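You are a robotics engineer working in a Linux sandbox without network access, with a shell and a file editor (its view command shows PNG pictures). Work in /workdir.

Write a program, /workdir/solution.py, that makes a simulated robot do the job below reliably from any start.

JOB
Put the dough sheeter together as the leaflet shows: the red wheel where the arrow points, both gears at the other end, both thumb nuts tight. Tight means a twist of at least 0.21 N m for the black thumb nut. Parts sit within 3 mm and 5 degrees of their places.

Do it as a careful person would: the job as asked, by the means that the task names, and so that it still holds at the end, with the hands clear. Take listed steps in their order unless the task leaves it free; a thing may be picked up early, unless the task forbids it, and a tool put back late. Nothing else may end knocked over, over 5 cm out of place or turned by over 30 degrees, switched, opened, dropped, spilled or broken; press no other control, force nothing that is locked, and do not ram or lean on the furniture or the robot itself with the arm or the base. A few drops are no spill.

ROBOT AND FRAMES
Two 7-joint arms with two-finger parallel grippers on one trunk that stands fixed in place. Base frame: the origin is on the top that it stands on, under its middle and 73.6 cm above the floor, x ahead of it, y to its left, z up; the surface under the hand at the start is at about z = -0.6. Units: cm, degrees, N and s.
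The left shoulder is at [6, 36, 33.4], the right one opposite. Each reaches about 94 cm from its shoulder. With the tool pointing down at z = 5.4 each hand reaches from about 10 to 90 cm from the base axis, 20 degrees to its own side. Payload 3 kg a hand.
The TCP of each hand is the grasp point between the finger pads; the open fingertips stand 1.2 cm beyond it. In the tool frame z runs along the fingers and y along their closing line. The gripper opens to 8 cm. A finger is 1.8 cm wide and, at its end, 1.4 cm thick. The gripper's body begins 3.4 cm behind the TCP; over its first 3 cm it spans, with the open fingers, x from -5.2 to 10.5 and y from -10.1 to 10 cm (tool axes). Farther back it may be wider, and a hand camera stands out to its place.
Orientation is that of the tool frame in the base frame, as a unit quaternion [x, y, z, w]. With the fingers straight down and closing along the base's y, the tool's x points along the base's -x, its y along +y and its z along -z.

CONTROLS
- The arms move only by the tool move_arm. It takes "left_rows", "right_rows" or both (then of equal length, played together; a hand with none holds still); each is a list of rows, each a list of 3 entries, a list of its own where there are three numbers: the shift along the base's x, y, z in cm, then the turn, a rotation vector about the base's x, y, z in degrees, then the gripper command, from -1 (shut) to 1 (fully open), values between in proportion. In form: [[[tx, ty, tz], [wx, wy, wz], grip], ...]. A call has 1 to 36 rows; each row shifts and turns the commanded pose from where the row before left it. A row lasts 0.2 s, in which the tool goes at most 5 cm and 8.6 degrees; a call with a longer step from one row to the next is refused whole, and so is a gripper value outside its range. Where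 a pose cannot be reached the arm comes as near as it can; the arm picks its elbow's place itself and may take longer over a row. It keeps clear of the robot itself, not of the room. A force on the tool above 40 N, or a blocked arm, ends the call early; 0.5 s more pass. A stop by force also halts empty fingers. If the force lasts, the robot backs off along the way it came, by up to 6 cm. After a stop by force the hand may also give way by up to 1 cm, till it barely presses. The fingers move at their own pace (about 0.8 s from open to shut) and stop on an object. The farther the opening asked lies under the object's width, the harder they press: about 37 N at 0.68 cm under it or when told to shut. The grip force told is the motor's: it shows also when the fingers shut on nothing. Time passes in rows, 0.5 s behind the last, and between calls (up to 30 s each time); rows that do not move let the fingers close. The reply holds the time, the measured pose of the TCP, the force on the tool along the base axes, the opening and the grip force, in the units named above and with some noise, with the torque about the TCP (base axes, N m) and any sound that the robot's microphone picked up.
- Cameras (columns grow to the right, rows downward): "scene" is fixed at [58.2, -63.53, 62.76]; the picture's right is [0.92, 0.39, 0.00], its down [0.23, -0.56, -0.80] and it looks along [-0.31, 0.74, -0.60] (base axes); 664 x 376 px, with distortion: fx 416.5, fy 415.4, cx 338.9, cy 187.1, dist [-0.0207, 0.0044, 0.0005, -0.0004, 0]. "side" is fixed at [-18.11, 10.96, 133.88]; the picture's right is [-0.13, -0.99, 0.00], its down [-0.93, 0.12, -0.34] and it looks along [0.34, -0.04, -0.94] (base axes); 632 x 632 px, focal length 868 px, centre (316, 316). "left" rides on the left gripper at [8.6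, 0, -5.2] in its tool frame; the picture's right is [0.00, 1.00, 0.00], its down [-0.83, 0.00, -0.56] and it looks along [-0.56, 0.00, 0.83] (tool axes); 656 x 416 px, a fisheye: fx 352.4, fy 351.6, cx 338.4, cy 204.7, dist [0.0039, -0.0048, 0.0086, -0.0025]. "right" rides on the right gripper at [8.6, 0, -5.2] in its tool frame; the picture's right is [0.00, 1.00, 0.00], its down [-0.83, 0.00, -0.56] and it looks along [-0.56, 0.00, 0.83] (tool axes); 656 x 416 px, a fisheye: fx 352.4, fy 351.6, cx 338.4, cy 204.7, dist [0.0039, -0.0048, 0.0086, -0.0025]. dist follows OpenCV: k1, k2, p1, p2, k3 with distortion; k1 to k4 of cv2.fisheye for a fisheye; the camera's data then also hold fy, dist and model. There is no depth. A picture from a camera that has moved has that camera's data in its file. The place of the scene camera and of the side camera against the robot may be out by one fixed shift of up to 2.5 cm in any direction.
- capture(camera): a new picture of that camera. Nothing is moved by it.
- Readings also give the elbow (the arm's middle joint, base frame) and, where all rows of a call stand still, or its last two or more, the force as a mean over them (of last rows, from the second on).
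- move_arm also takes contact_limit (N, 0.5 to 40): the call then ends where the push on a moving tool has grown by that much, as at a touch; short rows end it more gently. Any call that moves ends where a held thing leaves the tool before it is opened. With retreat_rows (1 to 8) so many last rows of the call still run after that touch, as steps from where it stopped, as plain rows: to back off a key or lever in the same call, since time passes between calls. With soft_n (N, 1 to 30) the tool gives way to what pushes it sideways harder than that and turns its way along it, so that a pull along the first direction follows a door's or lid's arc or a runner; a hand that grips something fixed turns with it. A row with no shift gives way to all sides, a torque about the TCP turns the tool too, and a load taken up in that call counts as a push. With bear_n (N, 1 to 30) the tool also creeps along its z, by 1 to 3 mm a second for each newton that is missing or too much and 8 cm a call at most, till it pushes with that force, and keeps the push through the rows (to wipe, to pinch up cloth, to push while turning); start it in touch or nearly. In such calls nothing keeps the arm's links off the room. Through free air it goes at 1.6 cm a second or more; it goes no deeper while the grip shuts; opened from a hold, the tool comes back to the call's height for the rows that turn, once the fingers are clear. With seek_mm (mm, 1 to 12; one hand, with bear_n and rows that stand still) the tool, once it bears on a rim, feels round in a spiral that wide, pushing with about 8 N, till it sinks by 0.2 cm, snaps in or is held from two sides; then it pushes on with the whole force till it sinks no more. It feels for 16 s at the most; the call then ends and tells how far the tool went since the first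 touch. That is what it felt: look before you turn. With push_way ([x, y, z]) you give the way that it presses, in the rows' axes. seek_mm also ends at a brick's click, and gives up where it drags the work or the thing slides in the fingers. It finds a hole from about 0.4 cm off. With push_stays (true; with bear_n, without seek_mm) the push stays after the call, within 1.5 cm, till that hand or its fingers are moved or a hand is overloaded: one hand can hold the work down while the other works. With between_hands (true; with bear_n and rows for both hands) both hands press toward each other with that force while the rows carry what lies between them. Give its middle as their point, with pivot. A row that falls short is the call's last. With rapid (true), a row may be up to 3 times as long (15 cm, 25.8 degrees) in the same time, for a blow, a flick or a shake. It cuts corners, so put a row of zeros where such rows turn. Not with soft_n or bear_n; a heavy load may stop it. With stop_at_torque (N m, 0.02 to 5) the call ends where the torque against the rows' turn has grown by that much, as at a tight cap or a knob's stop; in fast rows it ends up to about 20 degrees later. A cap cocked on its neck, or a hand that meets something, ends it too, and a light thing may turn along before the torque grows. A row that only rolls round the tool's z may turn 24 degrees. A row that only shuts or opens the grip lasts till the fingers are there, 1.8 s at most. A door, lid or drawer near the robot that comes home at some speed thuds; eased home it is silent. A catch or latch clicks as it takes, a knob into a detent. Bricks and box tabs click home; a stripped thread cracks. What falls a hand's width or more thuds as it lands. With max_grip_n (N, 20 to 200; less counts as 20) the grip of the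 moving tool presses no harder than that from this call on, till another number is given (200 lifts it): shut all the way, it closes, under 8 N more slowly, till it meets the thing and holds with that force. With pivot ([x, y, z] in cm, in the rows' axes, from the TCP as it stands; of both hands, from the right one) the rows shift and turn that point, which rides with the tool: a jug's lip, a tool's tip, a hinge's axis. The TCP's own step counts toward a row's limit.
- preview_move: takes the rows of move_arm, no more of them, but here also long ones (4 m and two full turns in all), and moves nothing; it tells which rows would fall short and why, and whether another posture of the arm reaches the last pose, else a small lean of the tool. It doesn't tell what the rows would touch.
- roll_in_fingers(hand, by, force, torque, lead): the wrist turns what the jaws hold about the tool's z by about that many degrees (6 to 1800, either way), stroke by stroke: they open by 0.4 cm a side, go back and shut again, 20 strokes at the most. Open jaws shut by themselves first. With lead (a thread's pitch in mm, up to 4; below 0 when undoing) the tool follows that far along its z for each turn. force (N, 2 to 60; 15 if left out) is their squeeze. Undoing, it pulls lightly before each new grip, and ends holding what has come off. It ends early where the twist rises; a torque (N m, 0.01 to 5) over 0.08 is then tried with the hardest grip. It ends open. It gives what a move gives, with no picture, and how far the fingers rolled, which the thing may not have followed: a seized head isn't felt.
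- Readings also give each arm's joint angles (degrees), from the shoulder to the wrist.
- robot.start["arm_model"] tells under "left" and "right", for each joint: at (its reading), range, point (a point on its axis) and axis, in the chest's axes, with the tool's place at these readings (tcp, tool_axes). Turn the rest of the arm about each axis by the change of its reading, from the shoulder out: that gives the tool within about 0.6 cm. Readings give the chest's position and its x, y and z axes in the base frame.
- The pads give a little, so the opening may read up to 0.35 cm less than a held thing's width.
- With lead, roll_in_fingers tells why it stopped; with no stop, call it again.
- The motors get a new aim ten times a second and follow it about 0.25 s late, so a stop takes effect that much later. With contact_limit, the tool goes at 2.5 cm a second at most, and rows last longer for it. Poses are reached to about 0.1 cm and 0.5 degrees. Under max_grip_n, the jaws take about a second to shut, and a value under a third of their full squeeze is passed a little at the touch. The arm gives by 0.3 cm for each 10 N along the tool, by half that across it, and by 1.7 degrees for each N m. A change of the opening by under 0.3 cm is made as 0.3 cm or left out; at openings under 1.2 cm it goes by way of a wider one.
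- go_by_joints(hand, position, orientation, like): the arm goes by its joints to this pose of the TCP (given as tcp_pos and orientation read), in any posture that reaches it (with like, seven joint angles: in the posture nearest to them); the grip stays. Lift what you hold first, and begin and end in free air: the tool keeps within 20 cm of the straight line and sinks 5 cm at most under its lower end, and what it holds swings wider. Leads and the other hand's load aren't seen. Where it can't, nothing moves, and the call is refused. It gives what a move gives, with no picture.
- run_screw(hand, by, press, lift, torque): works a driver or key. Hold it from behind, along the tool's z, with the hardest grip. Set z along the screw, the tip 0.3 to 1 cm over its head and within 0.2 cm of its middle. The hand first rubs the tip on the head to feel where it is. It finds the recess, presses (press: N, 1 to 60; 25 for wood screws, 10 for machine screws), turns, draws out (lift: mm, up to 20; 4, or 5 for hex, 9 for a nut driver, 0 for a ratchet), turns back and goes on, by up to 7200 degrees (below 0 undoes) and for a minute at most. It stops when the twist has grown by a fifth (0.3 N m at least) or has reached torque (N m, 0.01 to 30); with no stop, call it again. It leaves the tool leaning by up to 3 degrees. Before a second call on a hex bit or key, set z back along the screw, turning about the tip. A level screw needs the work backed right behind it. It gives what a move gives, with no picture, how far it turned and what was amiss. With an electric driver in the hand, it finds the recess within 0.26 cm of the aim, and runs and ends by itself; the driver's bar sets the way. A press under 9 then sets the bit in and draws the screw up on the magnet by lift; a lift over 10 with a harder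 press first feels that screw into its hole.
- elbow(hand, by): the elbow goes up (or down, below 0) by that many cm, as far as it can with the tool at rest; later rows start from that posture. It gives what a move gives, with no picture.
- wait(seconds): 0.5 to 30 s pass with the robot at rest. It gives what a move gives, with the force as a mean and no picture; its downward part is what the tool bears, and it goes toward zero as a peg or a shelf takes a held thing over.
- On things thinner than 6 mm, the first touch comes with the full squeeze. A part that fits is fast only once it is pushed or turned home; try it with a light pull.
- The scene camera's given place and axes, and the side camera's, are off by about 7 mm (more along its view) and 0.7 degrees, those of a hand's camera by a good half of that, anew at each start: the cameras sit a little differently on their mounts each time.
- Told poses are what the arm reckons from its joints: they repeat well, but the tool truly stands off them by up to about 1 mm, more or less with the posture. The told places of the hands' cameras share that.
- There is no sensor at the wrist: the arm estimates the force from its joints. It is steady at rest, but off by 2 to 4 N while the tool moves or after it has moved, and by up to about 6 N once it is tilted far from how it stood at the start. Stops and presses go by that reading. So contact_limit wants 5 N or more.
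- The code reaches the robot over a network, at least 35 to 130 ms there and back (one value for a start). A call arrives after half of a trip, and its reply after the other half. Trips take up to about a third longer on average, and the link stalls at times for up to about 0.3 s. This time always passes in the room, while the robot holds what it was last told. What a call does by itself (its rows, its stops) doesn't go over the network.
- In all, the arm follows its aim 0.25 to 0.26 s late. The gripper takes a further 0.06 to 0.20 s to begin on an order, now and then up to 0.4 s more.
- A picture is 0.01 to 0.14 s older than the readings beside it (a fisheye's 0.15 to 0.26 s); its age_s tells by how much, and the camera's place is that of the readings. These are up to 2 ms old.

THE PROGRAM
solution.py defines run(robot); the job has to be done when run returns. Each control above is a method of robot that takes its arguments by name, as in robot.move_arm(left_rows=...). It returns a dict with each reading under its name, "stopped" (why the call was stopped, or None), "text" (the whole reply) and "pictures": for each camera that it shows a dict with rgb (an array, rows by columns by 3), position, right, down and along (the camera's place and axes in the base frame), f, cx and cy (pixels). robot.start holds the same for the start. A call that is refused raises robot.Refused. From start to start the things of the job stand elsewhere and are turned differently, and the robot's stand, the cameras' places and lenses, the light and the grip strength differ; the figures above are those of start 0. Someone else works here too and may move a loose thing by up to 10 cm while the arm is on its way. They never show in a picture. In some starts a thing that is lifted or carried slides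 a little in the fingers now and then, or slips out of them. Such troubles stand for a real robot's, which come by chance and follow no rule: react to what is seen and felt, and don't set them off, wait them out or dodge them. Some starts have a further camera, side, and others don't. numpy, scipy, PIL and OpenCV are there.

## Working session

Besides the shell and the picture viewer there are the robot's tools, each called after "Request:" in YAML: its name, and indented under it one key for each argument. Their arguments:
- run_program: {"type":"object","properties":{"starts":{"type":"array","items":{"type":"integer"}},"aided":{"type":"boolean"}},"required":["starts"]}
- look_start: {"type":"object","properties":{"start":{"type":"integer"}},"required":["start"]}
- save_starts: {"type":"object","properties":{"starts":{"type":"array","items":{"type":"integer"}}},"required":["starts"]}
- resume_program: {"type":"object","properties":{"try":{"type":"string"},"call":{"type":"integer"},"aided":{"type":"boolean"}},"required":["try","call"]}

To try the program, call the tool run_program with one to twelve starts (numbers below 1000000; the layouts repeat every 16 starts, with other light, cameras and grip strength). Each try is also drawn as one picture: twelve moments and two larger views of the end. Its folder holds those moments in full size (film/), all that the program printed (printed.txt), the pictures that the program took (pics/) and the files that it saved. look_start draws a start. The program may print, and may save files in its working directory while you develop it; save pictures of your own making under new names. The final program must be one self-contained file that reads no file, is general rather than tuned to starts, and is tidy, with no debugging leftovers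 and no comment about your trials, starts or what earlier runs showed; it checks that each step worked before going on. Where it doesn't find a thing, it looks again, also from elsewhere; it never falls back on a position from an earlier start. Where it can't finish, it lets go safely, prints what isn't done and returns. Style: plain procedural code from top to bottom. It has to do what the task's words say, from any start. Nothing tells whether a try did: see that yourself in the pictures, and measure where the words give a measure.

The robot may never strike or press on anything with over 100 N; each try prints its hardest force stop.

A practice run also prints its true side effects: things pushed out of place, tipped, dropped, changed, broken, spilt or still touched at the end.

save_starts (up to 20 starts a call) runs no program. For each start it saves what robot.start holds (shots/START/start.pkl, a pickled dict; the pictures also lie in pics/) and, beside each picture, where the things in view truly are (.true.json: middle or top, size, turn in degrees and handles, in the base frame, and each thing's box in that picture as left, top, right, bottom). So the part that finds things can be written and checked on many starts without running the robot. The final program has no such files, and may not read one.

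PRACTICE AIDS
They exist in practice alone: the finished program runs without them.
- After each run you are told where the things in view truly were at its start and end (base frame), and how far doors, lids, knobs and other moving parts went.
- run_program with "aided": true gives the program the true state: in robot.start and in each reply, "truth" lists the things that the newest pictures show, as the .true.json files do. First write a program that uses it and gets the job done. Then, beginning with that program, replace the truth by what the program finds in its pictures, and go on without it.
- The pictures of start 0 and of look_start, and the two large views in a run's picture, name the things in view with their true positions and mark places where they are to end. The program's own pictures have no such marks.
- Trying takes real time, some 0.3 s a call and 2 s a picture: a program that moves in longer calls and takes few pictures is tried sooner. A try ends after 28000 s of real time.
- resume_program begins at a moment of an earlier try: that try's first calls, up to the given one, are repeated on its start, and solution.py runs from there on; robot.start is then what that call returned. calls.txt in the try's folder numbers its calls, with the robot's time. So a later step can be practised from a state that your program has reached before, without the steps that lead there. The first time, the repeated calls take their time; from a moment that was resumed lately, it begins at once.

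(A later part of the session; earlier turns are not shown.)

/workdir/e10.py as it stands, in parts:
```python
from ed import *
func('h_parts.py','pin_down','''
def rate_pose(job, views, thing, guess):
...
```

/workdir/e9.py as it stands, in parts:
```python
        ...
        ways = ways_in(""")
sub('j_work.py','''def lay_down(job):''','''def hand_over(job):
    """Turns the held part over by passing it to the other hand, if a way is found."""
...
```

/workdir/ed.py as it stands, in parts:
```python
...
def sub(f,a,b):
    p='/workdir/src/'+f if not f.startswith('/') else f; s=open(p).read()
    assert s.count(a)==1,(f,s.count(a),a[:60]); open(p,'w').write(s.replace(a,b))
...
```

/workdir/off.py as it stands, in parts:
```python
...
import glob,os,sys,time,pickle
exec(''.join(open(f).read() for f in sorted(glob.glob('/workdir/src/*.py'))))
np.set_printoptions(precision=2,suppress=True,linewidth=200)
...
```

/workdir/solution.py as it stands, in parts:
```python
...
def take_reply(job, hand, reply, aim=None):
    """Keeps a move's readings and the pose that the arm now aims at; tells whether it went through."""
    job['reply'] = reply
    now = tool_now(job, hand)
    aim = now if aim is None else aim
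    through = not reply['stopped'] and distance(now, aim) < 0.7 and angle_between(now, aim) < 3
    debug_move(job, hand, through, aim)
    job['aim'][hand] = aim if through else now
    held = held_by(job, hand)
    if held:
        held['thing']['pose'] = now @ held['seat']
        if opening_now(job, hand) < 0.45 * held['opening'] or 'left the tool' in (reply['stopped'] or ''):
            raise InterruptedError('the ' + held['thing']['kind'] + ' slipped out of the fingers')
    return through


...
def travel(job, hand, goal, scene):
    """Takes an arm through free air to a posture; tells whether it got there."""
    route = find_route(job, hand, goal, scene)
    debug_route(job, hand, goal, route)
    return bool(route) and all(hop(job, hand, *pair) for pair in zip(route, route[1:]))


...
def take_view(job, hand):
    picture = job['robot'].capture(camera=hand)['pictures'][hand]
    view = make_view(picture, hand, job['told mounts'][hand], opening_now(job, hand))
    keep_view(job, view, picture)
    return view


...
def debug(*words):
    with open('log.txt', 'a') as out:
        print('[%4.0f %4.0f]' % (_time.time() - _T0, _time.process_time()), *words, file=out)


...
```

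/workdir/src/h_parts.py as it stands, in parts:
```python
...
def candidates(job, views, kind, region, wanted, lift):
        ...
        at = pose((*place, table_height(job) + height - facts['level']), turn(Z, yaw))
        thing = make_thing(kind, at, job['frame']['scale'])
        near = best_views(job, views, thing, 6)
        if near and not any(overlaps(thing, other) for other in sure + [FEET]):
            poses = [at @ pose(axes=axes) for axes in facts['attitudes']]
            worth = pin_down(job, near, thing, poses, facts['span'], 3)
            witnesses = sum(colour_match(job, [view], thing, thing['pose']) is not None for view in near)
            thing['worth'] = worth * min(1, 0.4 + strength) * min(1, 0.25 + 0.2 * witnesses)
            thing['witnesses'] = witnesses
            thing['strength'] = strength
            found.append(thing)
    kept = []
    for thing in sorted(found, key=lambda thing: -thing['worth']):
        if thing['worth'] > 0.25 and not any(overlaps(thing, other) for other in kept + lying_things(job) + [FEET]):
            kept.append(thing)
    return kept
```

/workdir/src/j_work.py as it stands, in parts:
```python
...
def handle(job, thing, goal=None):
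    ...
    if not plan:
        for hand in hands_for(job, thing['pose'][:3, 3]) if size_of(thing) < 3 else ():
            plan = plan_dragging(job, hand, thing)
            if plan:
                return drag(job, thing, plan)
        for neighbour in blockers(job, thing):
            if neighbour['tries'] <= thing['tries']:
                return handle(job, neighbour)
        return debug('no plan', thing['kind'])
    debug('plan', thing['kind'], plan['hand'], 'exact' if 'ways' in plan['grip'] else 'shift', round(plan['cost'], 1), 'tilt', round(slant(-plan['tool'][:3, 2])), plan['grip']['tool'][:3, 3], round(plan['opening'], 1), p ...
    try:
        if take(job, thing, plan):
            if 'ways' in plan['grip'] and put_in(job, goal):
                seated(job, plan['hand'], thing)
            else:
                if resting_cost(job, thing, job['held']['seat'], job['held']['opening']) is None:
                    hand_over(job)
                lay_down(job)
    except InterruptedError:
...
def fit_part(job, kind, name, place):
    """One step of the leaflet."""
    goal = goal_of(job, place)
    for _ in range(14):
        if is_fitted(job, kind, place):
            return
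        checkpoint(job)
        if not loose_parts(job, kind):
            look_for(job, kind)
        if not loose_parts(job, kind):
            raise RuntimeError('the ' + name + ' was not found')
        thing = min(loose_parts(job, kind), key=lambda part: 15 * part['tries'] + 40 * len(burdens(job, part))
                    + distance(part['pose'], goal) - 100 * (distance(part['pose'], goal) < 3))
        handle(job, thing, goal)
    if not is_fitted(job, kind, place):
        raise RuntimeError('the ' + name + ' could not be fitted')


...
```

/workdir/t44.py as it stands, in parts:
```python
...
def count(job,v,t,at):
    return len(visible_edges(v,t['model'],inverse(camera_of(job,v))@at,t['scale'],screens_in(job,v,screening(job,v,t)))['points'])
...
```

```bash
cd /workdir && python3 - <<'E'
from ed import *
sub('h_parts.py',"""            thing['witnesses'] = witnesses
            thing['strength'] = strength
""","")
sub('j_work.py',"        return debug('no plan', thing['kind'])\n","        debug('no plan', thing['kind'])\n        return None\n")
E
cat > final.py <<'E'
"""final.py [out]: src/*.py without the debugging lines"""
import ast,glob,sys,builtins
src=''.join(open(f).read() for f in sorted(glob.glob('/workdir/src/*.py')))
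lines=src.split('\n'); drop=set()
for n in ast.walk(ast.parse(src)):
    if isinstance(n,ast.Expr) and isinstance(n.value,ast.Call) and getattr(n.value.func,'id','') in('debug','debug_move','debug_route','keep_view','checkpoint'):
        drop|=set(range(n.lineno-1,n.end_lineno))
out='\n'.join(l for i,l in enumerate(lines) if i not in drop)
while '\n\n\n\n' in out: out=out.replace('\n\n\n\n','\n\n\n')
out=out.rstrip('\n')+'\n'
tree=ast.parse(out)
open(sys.argv[1] if len(sys.argv)>1 else '/workdir/solution.py','w').write(out)
used={n.id for n in ast.walk(tree) if isinstance(n,ast.Name) and isinstance(n.ctx,ast.Load)}
top=set()
for n in tree.body:
    if isinstance(n,ast.FunctionDef): top.add(n.name)
    elif isinstance(n,(ast.Import,ast.ImportFrom)): top|={a.asname or a.name for a in n.names}
    elif isinstance(n,ast.Assign): top|={m.id for t in n.targets for m in ast.walk(t) if isinstance(m,ast.Name)}
print('lines',out.count('\n'),'unused',top-used-{'run'})
for f in tree.body:
    if isinstance(f,ast.FunctionDef):
        st={n.id for n in ast.walk(f) if isinstance(n,ast.Name) and isinstance(n.ctx,ast.Store)}|{a.arg for a in ast.walk(f) if isinstance(a,ast.arg)}|{n.name for n in ast.walk(f) if isinstance(n,(ast.FunctionDef,ast.ExceptHandler)) and n is not f and n.name}
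        ld={n.id for n in ast.walk(f) if isinstance(n,ast.Name) and isinstance(n.ctx,ast.Load)}
        if st-ld-{'_'}: print('unused local',f.name,st-ld-{'_'})
        if ld-st-top-set(dir(builtins)): print('UNDEFINED',f.name,ld-st-top-set(dir(builtins)))
        if st&top: print('shadows',f.name,st&top)
print('long',sum(len(l)>120 for l in out.split('\n')),'over130',sum(len(l)>130 for l in out.split('\n')))
E
python3 final.py v/final.py; python3 -c "import black" ; python3 -c "import pyflakes"; sed -n 1,60p src/c_edges.py; sed -n 1,150p src/f_find.py
```

```text
lines 2529 unused {'pixel_rays'}
shadows outline_spots {'model'}
shadows visible_edges {'model'}
shadows fit_edges {'candidates', 'model'}
shadows map_peaks {'apart'}
long 61 over130 12
# ---------------------------------------------------------------- cameras and edge fitting

def project(lens, points):
    """Pixels of points given in the axes of a fisheye camera."""
    radius = np.maximum(np.hypot(points[..., 0], points[..., 1]), 1e-9)
    angle = np.arctan2(radius, points[..., 2])
    square = angle * angle
    k = lens['dist']
    spread = angle * (1 + square * (k[0] + square * (k[1] + square * (k[2] + square * k[3])))) / radius
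    return points[..., :2] * spread[..., None] * lens['f'] + lens['centre']


def pixel_rays(lens, pixels):
    """Unit rays, in the camera's axes, through pixels."""
    flat = (np.asarray(pixels, float) - lens['centre']) / lens['f']
    spread = np.maximum(np.linalg.norm(flat, axis=-1), 1e-9)
    angle, k = spread, lens['dist']
    for _ in range(4):
        square = angle * angle
        angle = spread / (1 + square * (k[0] + square * (k[1] + square * (k[2] + square * k[3]))))
    return np.concatenate([flat * (np.sin(angle) / spread)[..., None], np.cos(angle)[..., None]], -1)


def inside_distance(solids, points):
    """Signed distance from each point to the nearest of the solids."""
    solids = solids[solids[:, 0] != HOLE]
    offset = np.abs(points[:, None, :] - solids[:, 1:4])
    over = offset - solids[:, 4:7]
    over[..., :2] += np.minimum(solids[:, 7:9], 0)
    for kind, (first, second) in ((ROD_X, (1, 2)), (ROD_Z, (0, 1))):
        rods = solids[:, 0] == kind
        if rods.any():
            radial = np.hypot(offset[:, rods, first], offset[:, rods, second])
            over[:, rods, first] = radial - solids[rods, 4 + first]
            over[:, rods, second] = -1e3
    outside = np.sqrt((np.maximum(over, 0) ** 2).sum(-1))
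    return (outside + np.minimum(over.max(-1), 0)).min(1)


def hidden(solids, eye, points, shrink=0.04):
    """Which points the solids hide from an eye, all in the solids' own axes."""
    solids = solids[solids[:, 0] != HOLE]
    start = eye - solids[:, 1:4]
    way = (points - eye)[:, None, :] + 1e-9
    half = solids[:, 4:7] - shrink
    half[:, :2] -= np.maximum(solids[:, 7:9], 0)
    first, second = (-half - start) / way, (half - start) / way
    enter, leave = np.minimum(first, second).max(-1), np.maximum(first, second).min(-1)
    for kind, across in ((ROD_X, [1, 2]), (ROD_Z, [0, 1])):
        rods = solids[:, 0] == kind
        if rods.any():
            origin, direction = start[rods][:, across], way[:, :, across]
            a = (direction ** 2).sum(-1)
            b = (direction * origin).sum(-1)
            root = b * b - a * ((origin ** 2).sum(-1) - half[rods, across[0]] ** 2)
            reach = np.sqrt(np.maximum(root, 0))
            enter[:, rods] = np.maximum(enter[:, rods], (-b - reach) / a)
            leave[:, rods] = np.where(root > 0, np.minimum(leave[:, rods], (-b + reach) / a), -1)
    return ((enter < leave) & (enter < 1) & (leave > 0)).any(1)



# ---------------------------------------------------------------- colours seen from above

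CELL = 0.25
GRID = np.stack(np.meshgrid(np.arange(-10, 85, CELL), np.arange(-75, 90, CELL), indexing='ij'), -1)
FEET = make_thing('feet', pose(), 1.0, model([*ROBOT_FIXED[0][1], *(rod_z(6, a * 36, 14, 40, 6.2) for a in SIGNS)], 1.0))


def tints(rgb):
    """Redness, yellowness and lightness."""
    red, green, blue = np.moveaxis(np.log(rgb.astype(np.float32) + 6), -1, 0)
    return np.stack([red - green, (red + green) / 2 - blue, (red + green + blue) / 3], -1)


def set_white(job, hand):
    """The grey fingers give a camera's colour cast, and the table the tint of the wood."""
    views = [view for view in job['views'] if view['hand'] == hand]
    fingers = surface_points(finger_solids(views[0]['opening']), 0.3)
    pixels = project(views[0]['lens'], apply(inverse(job['mounts'][hand]), fingers[fingers[:, 2] < -0.5]))
    pixels = pixels[None, pixels[:, 1] < views[0]['rgb'].shape[0] - 4]
    white = np.median([tints(sample(view['rgb'], pixels))[0] for view in views], (0, 1)) * (1, 1, 0)
    seen = np.concatenate([tints(view['rgb'][::8, ::8]).reshape(-1, 3) for view in views]) - white
    job['white'][hand], job['wood'][hand] = white, np.median(seen[(seen[:, 1] > 0.1) & (seen[:, 0] > 0)], 0)


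def ramp(values, low, high):
    return np.clip((values - low) / (high - low), 0, 1)


def colour_share(job, view, colour):
    """For each pixel, how well it matches a colour."""
    if 'tints' not in view:
        view['tints'] = np.int16(1000 * (tints(cv2.blur(view['rgb'], (3, 3))) - job['white'][view['hand']]))
    red, yellow, light = (layer * np.float32(0.001) for layer in cv2.split(view['tints']))
    wood = job['wood'][view['hand']].tolist()
    grey = ramp(yellow, 0.75 * wood[1], 0.35 * wood[1]) * ramp(np.abs(red - 0.01), 0.14, 0.07)
    return {'green': lambda: ramp(red, -0.06, -0.16),
            'red': lambda: ramp(red, 0.4, 0.65),
            'brass': lambda: ramp(yellow - wood[1], 0.15, 0.45) * ramp(red, 0.7, 0.5),
            'white': lambda: grey * ramp(light - wood[2], -0.15, 0.25),
            'black': lambda: grey * ramp(light - wood[2], 0.45, 0.1) * ramp(yellow, -0.2, -0.1),
            'steel': lambda: grey,
            'grain': lambda: np.clip(light - cv2.GaussianBlur(light, (0, 0), 4), -0.04, 0.04),
            'wood': lambda: ramp(yellow + red, 0, 1.2 * (wood[0] + wood[1]))}[colour]()


def blot(mask, view, points):
    """Blanks the outline of points given in the camera's axes."""
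    points = points[points[:, 2] > 0.3 * np.linalg.norm(points, axis=1)]
    if len(points):
        cv2.fillConvexPoly(mask, cv2.convexHull(project(view['lens'], points).astype(np.int32)), 0)


def clear_pixels(job, view, things):
    """Where a picture shows neither the robot nor one of the things; the flat bases of the stands stay clear."""
    mask = np.ones(view['rgb'].shape[:2], np.float32)
    mask[[0, -1]] = mask[:, [0, -1]] = 0
    back = inverse(camera_of(job, view))
    groups = [(view['tool'], finger_solids(view['opening']), 1)] + [(view['tool'] @ at, solids, 1) for at, solids in HAND_BODY[:1]]
    feet = FEET['model']['solids']
    groups += [(pose(), feet[feet[:, 3] > 0], 1), (*ROBOT_FIXED[1], 1)]
    groups += [(thing['pose'], thing['model']['solids'][1 if thing['kind'] in STANDS else 0:], thing['scale'])
               for thing in things]
    for at, solids, scale in groups:
        for solid in solids[solids[:, 0] != HOLE]:
            blot(mask, view, apply(back @ at, scale * solid_hull(solid)))
    return cv2.erode(mask, np.ones((5, 5), np.uint8))


def solid_hull(solid):
    angle = np.linspace(0, 2 * np.pi, 16, endpoint=False)
    ring = np.c_[np.cos(angle), np.sin(angle)]
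    ring = ring / np.abs(ring).max(1, keepdims=True) if solid[0] == BOX else ring
    spots = np.concatenate([np.c_[ring, np.full(16, end)] for end in (-1, 0, 1)])
    return solid[1:4] + solid[4:7] * np.roll(spots, 1 if solid[0] == ROD_X else 0, 1)


def from_above(job, views, colours, height, things):
    """Maps of the colours on a level plane, from all views that see it past the things."""
    cells = np.dstack([GRID[::4, ::4], np.full(GRID[::4, ::4].shape[:2], height)])
    rows, columns = (np.indices(GRID.shape[:2]) / 4).astype(np.float32)
    total, weights = 0, 0.02
    for view in views:
        points = apply(inverse(camera_of(job, view)), cells)
        span = np.linalg.norm(points, axis=-1)
        worth = (30 / np.maximum(span, 30)) ** 2 * ((camera_of(job, view)[2, 3] - height) / span) ** 3
        coarse = np.dstack([project(view['lens'], points), worth]).astype(np.float32)
        fine = cv2.remap(coarse, columns, rows, cv2.INTER_LINEAR, borderMode=cv2.BORDER_REPLICATE)
        weight = sample(clear_pixels(job, view, things), fine) * fine[..., 2]
        total = total + np.array([sample(colour_share(job, view, colour), fine) for colour in colours]) * weight
        weights = weights + weight
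    return dict(zip(colours, total / weights))


def map_peaks(maps, patches, yaws, count, apart, region=True):
    """The best places for a pattern of patches: (colour, x, half length, half width, weight of the rim) each."""
    reach = int(max(abs(x) + length + width for _, x, length, width, _ in patches) / CELL) + 6
    spots = np.moveaxis(np.indices((2 * reach + 1,) * 2) - reach, 0, -1) * CELL
    best, turned = np.full(GRID.shape[:2], -1.0), np.zeros(GRID.shape[:2])
    for yaw in yaws:
        local, kernels = spots @ turn(Z, yaw)[:2, :2], {}
        for colour, x, length, width, rim_weight in patches:
            out = (np.abs(local - (x, 0)) - (length, width)).max(-1)
            inside, rim = out < 0, (out > 0.4) & (out < 1.4)
            kernels[colour] = kernels.get(colour, 0) + inside / inside.sum() - rim_weight * rim / rim.sum()
        score = sum(cv2.filter2D(maps[colour], -1, kernels[colour]) for colour in kernels) / len(patches)
        turned[score > best], best = yaw, np.maximum(best, score)
    best, peaks = best * region, []
    for _ in range(count):
        cell = np.unravel_index(best.argmax(), best.shape)
        peaks.append((best[cell], GRID[cell], turned[cell]))
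        best[np.linalg.norm(GRID - GRID[cell], axis=-1) < apart] = -1
    return peaks


# ---------------------------------------------------------------- fitting things to pictures


def edge_maps(view):
    """How near each pixel is to a colour step, for eight directions of the step."""
    if 'edges' not in view:
        across, down = (cv2.Sobel(view['image'], -1, *order) / 4 for order in ((1, 0), (0, 1)))
        xx, yy, xy = (across * across).sum(-1), (down * down).sum(-1), (across * down).sum(-1)
        slope = np.sqrt(xx + yy)
        strength = np.clip((slope - view['grain']) / (slope + 4 * view['grain']), 0, 1)
        doubled = np.arctan2(2 * xy, xx - yy)
        layers = [strength * np.maximum(np.cos(doubled - index * np.pi / 4), 0) ** 2 for index in range(8)]
        view['edges'] = np.array([255 * cv2.GaussianBlur(cv2.dilate(layer, np.ones((3, 3), np.uint8)), (0, 0), 1.2)
                                  for layer in layers], np.uint8)
    return view['edges']


def screens_in(job, view, things):
    """What may hide a thing in a view: the fingers and the given things."""
    back = inverse(camera_of(job, view))
    return ([(finger_solids(view['opening']) + np.r_[0, 0, 0, 0, 0.15, 0.15, 0.15, 0, 0], back @ view['tool'], 1)]
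            + [(thing['model']['solids'], back @ thing['pose'], thing['scale']) for thing in things])


def screening(job, view, thing):
    """The known things, and the robot's feet, that lie near the line of sight to a thing."""
    eye = camera_of(job, view)[:3, 3]
    line = np.linspace(eye, thing['pose'][:3, 3], 30)
    size = np.linalg.norm(model_points(thing['model']), axis=1).max() + 1
    return [other for other in job['things'] + [FEET] if other is not thing and other['kind'] != 'board' and
            inside_distance(other['model']['solids'], apply(inverse(other['pose']), line) / other['scale']).min() < size]


def best_views(job, views, thing, count):Traceback (most recent call last):
  File "<string>", line 1, in <module>
    import black
ModuleNotFoundError: No module named 'black'
Traceback (most recent call last):
  File "<string>", line 1, in <module>
    import pyflakes
ModuleNotFoundError: No module named 'pyflakes'
```

```bash
cd /workdir && ls && wc -l src/* && python3 final.py v/final.py
```

```text
__pycache__
an.sh
build.sh
cal0.pkl
dbg.py
dev.py
e1.py
e10.py
e2.py
e3.py
e4.py
e5.py
e6.py
e7.py
e8.py
e9.py
ed.py
fake.py
final.py
frames.pkl
kin.py
lg.sh
lib0.py
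mont.py
off.py
pics
pk.py
rooms.pkl
rs.py
runs
rv.py
shots
solution.py
src
src_ctx10
src_ctx4
src_ctx5
src_ctx6
src_ctx7
src_ctx8
src_ctx9
start0
sv.py
t1.py
t10.py
t11.py
t12.py
t13.py
t14.py
t15.py
t16.py
t17.py
t18.py
t19.py
t2.py
t20.py
t21.py
t22.py
t23.py
t24.py
t25.py
t26.py
t27.py
t28.py
t29.py
t3.py
t30.py
t31.py
t32.py
t33.py
t34.py
t35.py
t36.py
t37.py
t38.py
t39.py
t4.py
t40.py
t41.py
t42.py
t43.py
t44.py
t45.py
t46.py
t47.py
t48.py
t49.py
t5.py
t50.py
t51.py
t52.py
t53.py
t54.py
t55.py
t56.py
t57.py
t58.py
t59.py
t6.py
t7.py
t8.py
t9.py
t_survey.py
test_go.py
tr.py
v
x_clear.py
x_guard.py
x_guard2.py
x_nut.py
x_nut2.py
x_nut3.py
x_nut4.py
x_nut5.py
    79 src/a_head.py
   115 src/b_models.py
   216 src/c_edges.py
   102 src/d_arm.py
   328 src/e_motion.py
   224 src/f_find.py
   137 src/g_room.py
   126 src/h_parts.py
   498 src/i_a_grips.py
   186 src/i_sight.py
   451 src/j_work.py
   110 src/k_run.py
  2572 total
lines 2529 unused {'pixel_rays'}
shadows outline_spots {'model'}
shadows visible_edges {'model'}
shadows fit_edges {'model', 'candidates'}
shadows map_peaks {'apart'}
long 61 over130 12
```

```bash
cd /workdir && cat src/a_head.py src/b_models.py src/c_edges.py
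```

```text
"""Assembles the dough sheeter with two arms and their hand cameras.

Lengths are cm, angles degrees unless named otherwise. A pose is a 4 x 4 matrix.
"""
import cv2
import numpy as np
from scipy.spatial import cKDTree
from scipy.spatial.distance import cdist
from scipy.spatial.transform import Rotation

HANDS = ('left', 'right')
OTHER = {'left': 'right', 'right': 'left'}
X, Y, Z = np.eye(3)
DOWN = np.diag([-1.0, 1.0, -1.0])


# ---------------------------------------------------------------- poses

def turn(axis, degrees):
    """Rotation matrix about an axis."""
    axis = np.asarray(axis, float)
    return cv2.Rodrigues(axis / np.linalg.norm(axis) * np.radians(degrees))[0]


def pose(place=(0, 0, 0), axes=None):
    matrix = np.eye(4)
    matrix[:3, 3] = place
    if axes is not None:
        matrix[:3, :3] = axes
    return matrix


def nudge(six):
    """Pose from a shift and a rotation vector in degrees."""
    return pose(six[:3], cv2.Rodrigues(np.radians(six[3:6]))[0])


def inverse(matrix):
    return pose(-matrix[:3, :3].T @ matrix[:3, 3], matrix[:3, :3].T)


def apply(matrix, points):
    return np.asarray(points, float) @ matrix[:3, :3].T + matrix[:3, 3]


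def shifted(matrix, by):
    return pose(matrix[:3, 3] + by, matrix[:3, :3])


def rotation_vector(axes):
    return np.degrees(Rotation.from_matrix(axes).as_rotvec())


def angle_between(first, second):
    cosine = (np.trace(first[:3, :3].T @ second[:3, :3]) - 1) / 2
    return np.degrees(np.arccos(np.clip(cosine, -1, 1)))


def distance(first, second):
    return np.linalg.norm(first[:3, 3] - second[:3, 3])


def unit(vector):
    return vector / np.maximum(np.linalg.norm(vector, axis=-1, keepdims=True), 1e-9)


def heading(vector):
    return np.degrees(np.arctan2(vector[1], vector[0]))


def slant(vector):
    """How far a direction is from straight up."""
    return np.degrees(np.arccos(np.clip(vector[2], -1, 1)))


def wrapped(degrees):
    return (degrees + 180) % 360 - 180


# ---------------------------------------------------------------- shapes
# A solid is a row: kind, middle, half sizes, and how much x and y taper upwards. The sheeter's parts are given at a nominal
# size; the one scale that they share is measured on the frame.

BOX, ROD_X, ROD_Z, HOLE = range(4)
SIGNS = (-1, 1)


def box(middle, half, taper=(0, 0)):
    return [BOX, *middle, *half, *taper]


def rod_x(start, end, radius, z=0.0):
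    return [ROD_X, (start + end) / 2, 0, z, (end - start) / 2, radius, radius, 0, 0]


def rod_z(x, y, foot, top, radius, kind=ROD_Z):
    return [kind, x, y, (foot + top) / 2, radius, radius, (top - foot) / 2, 0, 0]


def pillar(x, y, foot, top, half_x, half_y, taper=(0, 0)):
    return box((x, y, (foot + top) / 2), (half_x, half_y, (top - foot) / 2), taper)


def bevelled(x, half, height, taper):
    """A box whose top and foot are drawn in over a height."""
    flat = half[2] - height
    return [pillar(x, 0, -flat, flat, *half[:2]), pillar(x, 0, flat, half[2], *half[:2], taper),
            pillar(x, 0, -half[2], -flat, *np.subtract(half[:2], taper), np.negative(taper))]


def model(solids, spacing):
    return {'solids': np.array(solids, float), 'spacing': spacing}


def parts_board(half_length, half_width):
    return model([pillar(0, 0, 0, 1.0, half_length, half_width)]
                 + [pillar(a * 4.95, half_width - 4.8, 1.0, 1.85, 0.6, 3.1) for a in SIGNS], 0.4)


# The frame's x runs along the rollers towards the wheel, z = 0 is the table.
UPRIGHT_X, STUD_Y, PIN_X, PIN_Y = 7.27, 2.07, 3.53, 6.05
BASE_TOP, SLOT_FLOOR, PIN_POST_TOP, PIN_TOP, UPRIGHT_TOP, STUD_TOP = 0.78, 4.42, 6.76, 7.42, 13.02, 15.1
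BRIDGE_THICKNESS = 0.78
CORNERS = [(a, b) for a in SIGNS for b in SIGNS]
ROLLER = [rod_x(-5.98, 5.98, 2.01), rod_x(-6.22, 6.22, 1.31), rod_x(-9.48, -8.64, 2.18)]
MODELS = {
    'frame': model(
        [pillar(0, 0, 0, BASE_TOP, 10.0, 8.5)]
        + [pillar(a * UPRIGHT_X, 0, BASE_TOP, SLOT_FLOOR, 0.79, 1.06) for a in SIGNS]
        + [rod_z(a * UPRIGHT_X, a * STUD_Y, UPRIGHT_TOP, STUD_TOP, 0.39) for a in SIGNS]
        + [pillar(a * UPRIGHT_X, b * 2.085, BASE_TOP, 12.7, 0.79, 1.025) for a, b in CORNERS]
        + [pillar(a * UPRIGHT_X, b * 2.085, 12.7, UPRIGHT_TOP, 0.79, 1.025, (0.18, 0.18)) for a, b in CORNERS]
        + [pillar(a * PIN_X, b * PIN_Y, BASE_TOP, PIN_POST_TOP, 0.84, 1.15) for a, b in CORNERS]
        + [rod_z(a * PIN_X, b * PIN_Y, PIN_POST_TOP, PIN_TOP, 0.3) for a, b in CORNERS]
        + [rod_z(a * 8.55, b * 7.07, BASE_TOP, 0.92, 0.51) for a, b in CORNERS], 0.5),
    'wheel roller': model(ROLLER + [rod_x(-8.64, 8.68, 1.0), rod_x(8.68, 9.88, 3.43)], 0.3),
    'plain roller': model(ROLLER + [rod_x(-8.64, 8.06, 1.0)], 0.3),
    'block': model(bevelled(0, (0.85, 1.01, 1.1), 0.14, (0, 0.12))
                   + [solid for a in SIGNS for solid in bevelled(a * 0.995, (0.14, 1.4, 0.67), 0.16, (0.045, 0))], 0.25),
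    'bridge': model([pillar(0, 0, 0, BRIDGE_THICKNESS, 8.52, 2.94), pillar(0, 0, BRIDGE_THICKNESS, 2.68, 3.36, 0.69)]
                    + [rod_z(a * UPRIGHT_X, a * STUD_Y, 0, BRIDGE_THICKNESS, 0.45, HOLE) for a in SIGNS], 0.3),
    'nut': model([rod_z(0, 0, -0.35, 0.72, 1.43), rod_z(0, 0, -0.75, -0.35, 0.9),
                  rod_z(0, 0, -0.75, 0.72, 0.39, HOLE)], 0.15),
    'plate': model([pillar(0, 0, 0, 0.58, 5.16, 2.83)] + [pillar(a * 5.415, 0, 0, 2.35, 0.255, 2.83) for a in SIGNS]
                   + [rod_z(a * PIN_X, 0, 0, 0.58, 0.42, HOLE) for a in SIGNS], 0.25),
    'rest': model([pillar(0, 0, 0, 1.0, 9.62, 8.01)] + [pillar(a * 7.3, b * 4.56, 1.0, 3.95, 0.58, 1.9) for a, b in CORNERS]
                  + [pillar(a * 7.3, b * 4.56 + c * 1.5, 3.95, 5.15, 0.58, 0.4) for a, b in CORNERS for c in SIGNS], 0.4),
}
STANDS = ('frame', 'board', 'rest')
SHEET = model([box((0, 0, -0.1), (20.45, 15.3, 0.1))], 1.0)
LEAFLET = model([box((0, 0, -7), (20.9, 15.6, 7))], 0.8)
LEAFLET_LEAN = 57.5
WHEEL_SWEEP = np.array([rod_x(8.85, 9.7, 3.58), rod_x(9.9, 12.3, 3.2)])

# The hand in the tool's axes, and the robot's fixed parts in the base frame.
CAMERA_AXES = turn(Y, -34.23) @ turn(Z, 90)
NOMINAL_MOUNT = pose((8.55, 0, -5.1), CAMERA_AXES)
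HAND_BODY = [
    (pose(), np.array([pillar(0, 0, -5.2, -3.4, 1.9, 10.05), pillar(0, 0, -7.4, -5.2, 2.55, 10.2),
                       pillar(0, 0, -10.8, -7.4, 3.15, 10.4), pillar(0, 0, -14.6, -10.8, 2.4, 10.2),
                       pillar(-4.1, 0, -8.6, -4.45, 1.1, 1.65), rod_z(0, 0, -19, -10.7, 4.5)])),
    (pose((9.1, 0, -6.45), CAMERA_AXES), np.array([box((0, 0, 0), (1.3, 1.3, 1.35))])),
    (pose((5.7, 0, -8.4), turn(Y, -29)), np.array([box((0, 0, 0), (3.6, 0.55, 0.6))]))]
ROBOT_FIXED = [
    (pose(), np.array([rod_z(0, 0, -1, 6, 5.1), pillar(-2.3, 0, 6, 11.5, 10.1, 2.8)]
                      + [pillar(3, a * 36, -1, 0, 13, 10) for a in SIGNS]
                      + [pillar(-1.5, a * 36, 0, 9, 8.2, 9.4) for a in SIGNS]
                      + [rod_z(6, a * 36, 0, 14, 7.3) for a in SIGNS])),
    (pose((0.3, 0, 11), turn(Y, -11.5)), np.array([rod_z(0, 0, 0, 75, 2.0), pillar(1, 0, 70, 90, 8, 8)]))]
# The robot keeps its hands this far from the arms' feet.
KEEP_CLEAR = [(pose(), np.array([rod_z(6, a * 36, *zone) for a in SIGNS for zone in ((0, 4.5, 8.9), (4.5, 18, 10.25))]))]


def finger_solids(opening):
    return np.array([pillar(0, a * (opening / 2 + (inner + outer) / 2), back, tip, half, (outer - inner) / 2)
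                     for a in SIGNS for back, tip, inner, outer, half in (
                         (-0.2, 1.2, 0, 1.42, 0.9), (-1.4, -0.2, 0, 1.95, 0.95), (-3.4, -1.4, 0.2, 2.6, 1.05))])


def surface_points(solids, spacing):
    """Points all over the solids' faces."""
    found = []
    for solid in solids[solids[:, 0] != HOLE]:
        lines = [np.linspace(-1, 1, int(np.ceil(2 * half / spacing)) + 1) for half in solid[4:7]]
        spots = np.stack(np.meshgrid(*lines, indexing='ij'), -1).reshape(-1, 3)
        spots = spots[np.abs(spots).max(1) == 1]
        if solid[0] != BOX:
            across = [1, 2] if solid[0] == ROD_X else [0, 1]
            spots[:, across] = unit(spots[:, across]) * np.abs(spots[:, across]).max(1, keepdims=True)
        found.append(solid_points(solid[None], np.zeros(len(spots), int), spots))
    points = np.concatenate(found)
    return points[inside_distance(solids, points) > -0.02]


# ---------------------------------------------------------------- cameras and edge fitting

def project(lens, points):
    """Pixels of points given in the axes of a fisheye camera."""
    radius = np.maximum(np.hypot(points[..., 0], points[..., 1]), 1e-9)
    angle = np.arctan2(radius, points[..., 2])
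    square = angle * angle
    k = lens['dist']
    spread = angle * (1 + square * (k[0] + square * (k[1] + square * (k[2] + square * k[3])))) / radius
    return points[..., :2] * spread[..., None] * lens['f'] + lens['centre']


def pixel_rays(lens, pixels):
    """Unit rays, in the camera's axes, through pixels."""
    flat = (np.asarray(pixels, float) - lens['centre']) / lens['f']
    spread = np.maximum(np.linalg.norm(flat, axis=-1), 1e-9)
    angle, k = spread, lens['dist']
    for _ in range(4):
        square = angle * angle
        angle = spread / (1 + square * (k[0] + square * (k[1] + square * (k[2] + square * k[3]))))
    return np.concatenate([flat * (np.sin(angle) / spread)[..., None], np.cos(angle)[..., None]], -1)


def inside_distance(solids, points):
    """Signed distance from each point to the nearest of the solids."""
    solids = solids[solids[:, 0] != HOLE]
    offset = np.abs(points[:, None, :] - solids[:, 1:4])
    over = offset - solids[:, 4:7]
    over[..., :2] += np.minimum(solids[:, 7:9], 0)
    for kind, (first, second) in ((ROD_X, (1, 2)), (ROD_Z, (0, 1))):
        rods = solids[:, 0] == kind
        if rods.any():
            radial = np.hypot(offset[:, rods, first], offset[:, rods, second])
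            over[:, rods, first] = radial - solids[rods, 4 + first]
            over[:, rods, second] = -1e3
    outside = np.sqrt((np.maximum(over, 0) ** 2).sum(-1))
    return (outside + np.minimum(over.max(-1), 0)).min(1)


def hidden(solids, eye, points, shrink=0.04):
    """Which points the solids hide from an eye, all in the solids' own axes."""
    solids = solids[solids[:, 0] != HOLE]
    start = eye - solids[:, 1:4]
    way = (points - eye)[:, None, :] + 1e-9
    half = solids[:, 4:7] - shrink
    half[:, :2] -= np.maximum(solids[:, 7:9], 0)
    first, second = (-half - start) / way, (half - start) / way
    enter, leave = np.minimum(first, second).max(-1), np.maximum(first, second).min(-1)
    for kind, across in ((ROD_X, [1, 2]), (ROD_Z, [0, 1])):
        rods = solids[:, 0] == kind
        if rods.any():
            origin, direction = start[rods][:, across], way[:, :, across]
            a = (direction ** 2).sum(-1)
            b = (direction * origin).sum(-1)
            root = b * b - a * ((origin ** 2).sum(-1) - half[rods, across[0]] ** 2)
            reach = np.sqrt(np.maximum(root, 0))
            enter[:, rods] = np.maximum(enter[:, rods], (-b - reach) / a)
            leave[:, rods] = np.where(root > 0, np.minimum(leave[:, rods], (-b + reach) / a), -1)
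    return ((enter < leave) & (enter < 1) & (leave > 0)).any(1)


def solid_points(solids, owner, spots):
    """Points given as shares of their solids' half sizes."""
    half = solids[owner, 4:7].copy()
    half[:, :2] -= solids[owner, 7:9] * (spots[:, 2:3] + 1) / 2
    return solids[owner, 1:4] + half * spots


def crease_spots(solids, spacing):
    """Samples of the sharp edges: owning solid, spot, and a second spot further along the edge."""
    rows = []
    for index, solid in enumerate(solids):
        if solid[0] == BOX:
            for axis in range(3):
                count = max(2, int(round(2 * solid[4 + axis] / spacing)))
                for first in (-1, 1):
                    for second in (-1, 1):
                        for share in (np.arange(count) + 0.5) / count * 2 - 1:
                            spot = np.roll([share, first, second], axis)
                            rows.append([index, *spot, *(spot + 0.01 * np.eye(3)[axis])])
        else:
            axis = 0 if solid[0] == ROD_X else 2
            count = max(12, int(2 * np.pi * solid[5] / spacing))
            for end in (-1, 1):
                for angle in np.arange(count) * 2 * np.pi / count:
                    rows.append([index, *np.roll([end, np.cos(angle), np.sin(angle)], axis),
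                                 *np.roll([end, np.cos(angle + 0.01), np.sin(angle + 0.01)], axis)])
    rows = np.array(rows)
    owner, spots, ahead = rows[:, 0].astype(int), rows[:, 1:4], rows[:, 4:7]
    points = solid_points(solids, owner, spots)
    along = unit(solid_points(solids, owner, ahead) - points)
    side = unit(np.cross(along, np.where(np.abs(along[:, 2:3]) > 0.9, X, Z) + 1e-6))
    side = np.where((solids[owner, :1] == ROD_X), X, side)
    other = np.cross(along, side)
    filled = sum(inside_distance(solids, points + 0.03 * (a * side + b * other)) < 0
                 for a in (-1, 1) for b in (-1, 1))
    bevel = ((solids[owner, 7:9] != 0) & (np.abs(spots[:, :2]) == 1)).any(1)
    sharp = (filled % 2 == 1) | bevel | (solids[owner, 0] == HOLE)
    return owner[sharp], spots[sharp], ahead[sharp]


def outline_spots(model, eye):
    """The sharp edges plus the flanks of the round solids as an eye sees them."""
    solids = model['solids']
    if 'creases' not in model:
        model['creases'] = crease_spots(solids, model['spacing'])
    owner, spots, ahead = ([part] for part in model['creases'])
    for index in np.flatnonzero((solids[:, 0] == ROD_X) | (solids[:, 0] == ROD_Z)):
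        axis = 0 if solids[index, 0] == ROD_X else 2
        _, a, b = np.roll(eye - solids[index, 1:4], -axis)
        count = int(round(2 * solids[index, 4 + axis] / model['spacing']))
        if count == 0 or np.hypot(a, b) <= solids[index, 5]:
            continue
        shares = (np.arange(count) + 0.5) / count * 2 - 1
        for sign in (-1, 1):
            angle = np.arctan2(b, a) + sign * np.arccos(solids[index, 5] / np.hypot(a, b))
            flank = np.roll(np.c_[shares, np.tile([np.cos(angle), np.sin(angle)], (count, 1))], axis, 1)
            owner.append(np.full(count, index))
            spots.append(flank)
            ahead.append(flank + 0.01 * np.eye(3)[axis])
    return np.concatenate(owner), np.concatenate(spots), np.concatenate(ahead)


def visible_edges(view, model, seen, scale, screens):
    """Edge samples that show in a view; seen and the screens' poses are in the camera's axes."""
    solids = model['solids']
    eye = inverse(seen)[:3, 3] / scale
    owner, spots, ahead = outline_spots(model, eye)
    points = solid_points(solids, owner, spots)
    in_camera = apply(seen, points * scale)
    pixels = project(view['lens'], in_camera)
    step = project(view['lens'], apply(seen, solid_points(solids, owner, ahead) * scale)) - pixels
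    height, width = view['image'].shape[:2]
    good = (in_camera[:, 2] > 1) & (pixels > 5).all(1) & (pixels < [width - 6, height - 6]).all(1)
    good[good] = ~hidden(solids, eye, points[good] + 0.03 * unit(eye - points[good]))
    good &= (solids[owner, 0] != HOLE) | (spots[:, 2] * (eye[2] - solids[owner, 3]) > 0)
    for screen, screen_seen, screen_scale in screens:
        back = inverse(screen_seen)
        good[good] = ~hidden(screen, back[:3, 3] / screen_scale, apply(back, in_camera[good]) / screen_scale)
    along = unit(step[good])
    return {'points': points[good], 'pixels': pixels[good], 'normal': np.c_[-along[:, 1], along[:, 0]],
            'owner': owner[good], 'spots': spots[good]}


def sample(image, pixels):
    pixels = pixels.astype(np.float32)
    return cv2.remap(image, pixels[..., 0], pixels[..., 1], cv2.INTER_LINEAR, borderMode=cv2.BORDER_REPLICATE)


def edge_candidates(view, edges, reach):
    """For each sample the offsets along its normal of the strongest colour steps, with their strengths."""
    steps = np.arange(-reach - 1.5, reach + 1.6, 0.5)
    normal = edges['normal']
    along = np.c_[normal[:, 1], -normal[:, 0]]
    line = edges['pixels'][:, None] + steps[None, :, None] * normal[:, None]
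    profile = sum(sample(view['image'], line + side * along[:, None]) for side in (-1.3, 0, 1.3)) / 3
    slope = np.linalg.norm(profile[:, 4:] - profile[:, :-4], axis=-1)
    before, here, after = slope[:, :-2], slope[:, 1:-1], slope[:, 2:]
    peaks = np.where((here >= before) & (here > after), here, 0)
    offsets = steps[3:-3] + 0.25 * (before - after) / np.minimum(before - 2 * here + after, -1e-6)
    best = np.argsort(-peaks, 1)[:, :4]
    rows = np.arange(len(peaks))[:, None]
    strength = np.clip((peaks[rows, best] - view['grain']) / (peaks[rows, best] + 2 * view['grain']), 0, 1)
    return np.where(strength > 0, offsets[rows, best], 1e3), strength


def fit_edges(sights, place, spread, reaches):
    """Fits models to the edges in pictures.

    sights: (view, model, screens) each. place(values) gives for each sight the model's pose in the
    camera's axes and its scale. spread tells how far from zero the values are likely to be.
    Returns the values and the share of the edges that were found.
    """
    spread = np.asarray(spread, float)
    values, share = np.zeros(len(spread)), 0.0

    def offsets_of(found, at):
        placed = place(at)
        return np.concatenate([
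            ((project(sights[index][0]['lens'], apply(placed[index][0], edges['points'] * placed[index][1]))
              - edges['pixels']) * edges['normal']).sum(1) for index, edges in found])

    for reach in reaches:
        found = [(index, visible_edges(view, model, seen, scale, screens))
                 for index, ((view, model, screens), (seen, scale)) in enumerate(zip(sights, place(values)))]
        found = [(index, edges) for index, edges in found if len(edges['points'])]
        if sum(len(edges['points']) for _, edges in found) < 30:
            return values, 0.0
        candidates = [edge_candidates(sights[index][0], edges, reach) for index, edges in found]
        offsets, strength = (np.concatenate(part) for part in zip(*candidates))
        slope = np.array([offsets_of(found, values + step) / 1e-3 for step in np.eye(len(values)) * 1e-3]).T
        change = np.zeros(len(values))
        for width in np.geomspace(reach * 0.6, max(0.6, reach * 0.2), 6):
            miss = offsets - (slope @ change)[:, None]
            pull = strength * np.exp(-0.5 * (miss / width) ** 2)
            pull = pull / (pull.sum(1, keepdims=True) + 0.15) * strength / max(width, 1.0) ** 2
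            change += np.linalg.solve(slope.T @ (slope * pull.sum(1)[:, None]) + np.diag(spread ** -2.0),
                                      slope.T @ (pull * miss).sum(1) - (values + change) / spread ** 2)
        miss = offsets - (slope @ change)[:, None]
        share = float(np.mean((np.sqrt(strength) * np.exp(-0.5 * (miss / 0.8) ** 2)).max(1)))
        values = values + change
    return values, share


def make_view(picture, hand, mount, opening):
    """A hand camera's picture made ready for fitting; tool is the hand's pose when it was taken."""
    told = pose(picture['position'], np.c_[picture['right'], picture['down'], picture['along']])
    told[:3, :3] = Rotation.from_matrix(told[:3, :3]).as_matrix()
    image = cv2.GaussianBlur(np.log(picture['rgb'].astype(np.float32) + 30), (0, 0), 0.6)
    steps = np.linalg.norm(image[:, 2:] - image[:, :-2], axis=-1)
    lens = {'f': np.array([picture['f'], picture['fy']]), 'dist': np.asarray(picture['dist']),
            'centre': np.array([picture['cx'], picture['cy']])}
    return {'hand': hand, 'rgb': picture['rgb'], 'image': image, 'lens': lens, 'opening': opening,
            'tool': told @ inverse(mount), 'grain': max(0.012, 1.3 * float(np.median(steps)))}
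```

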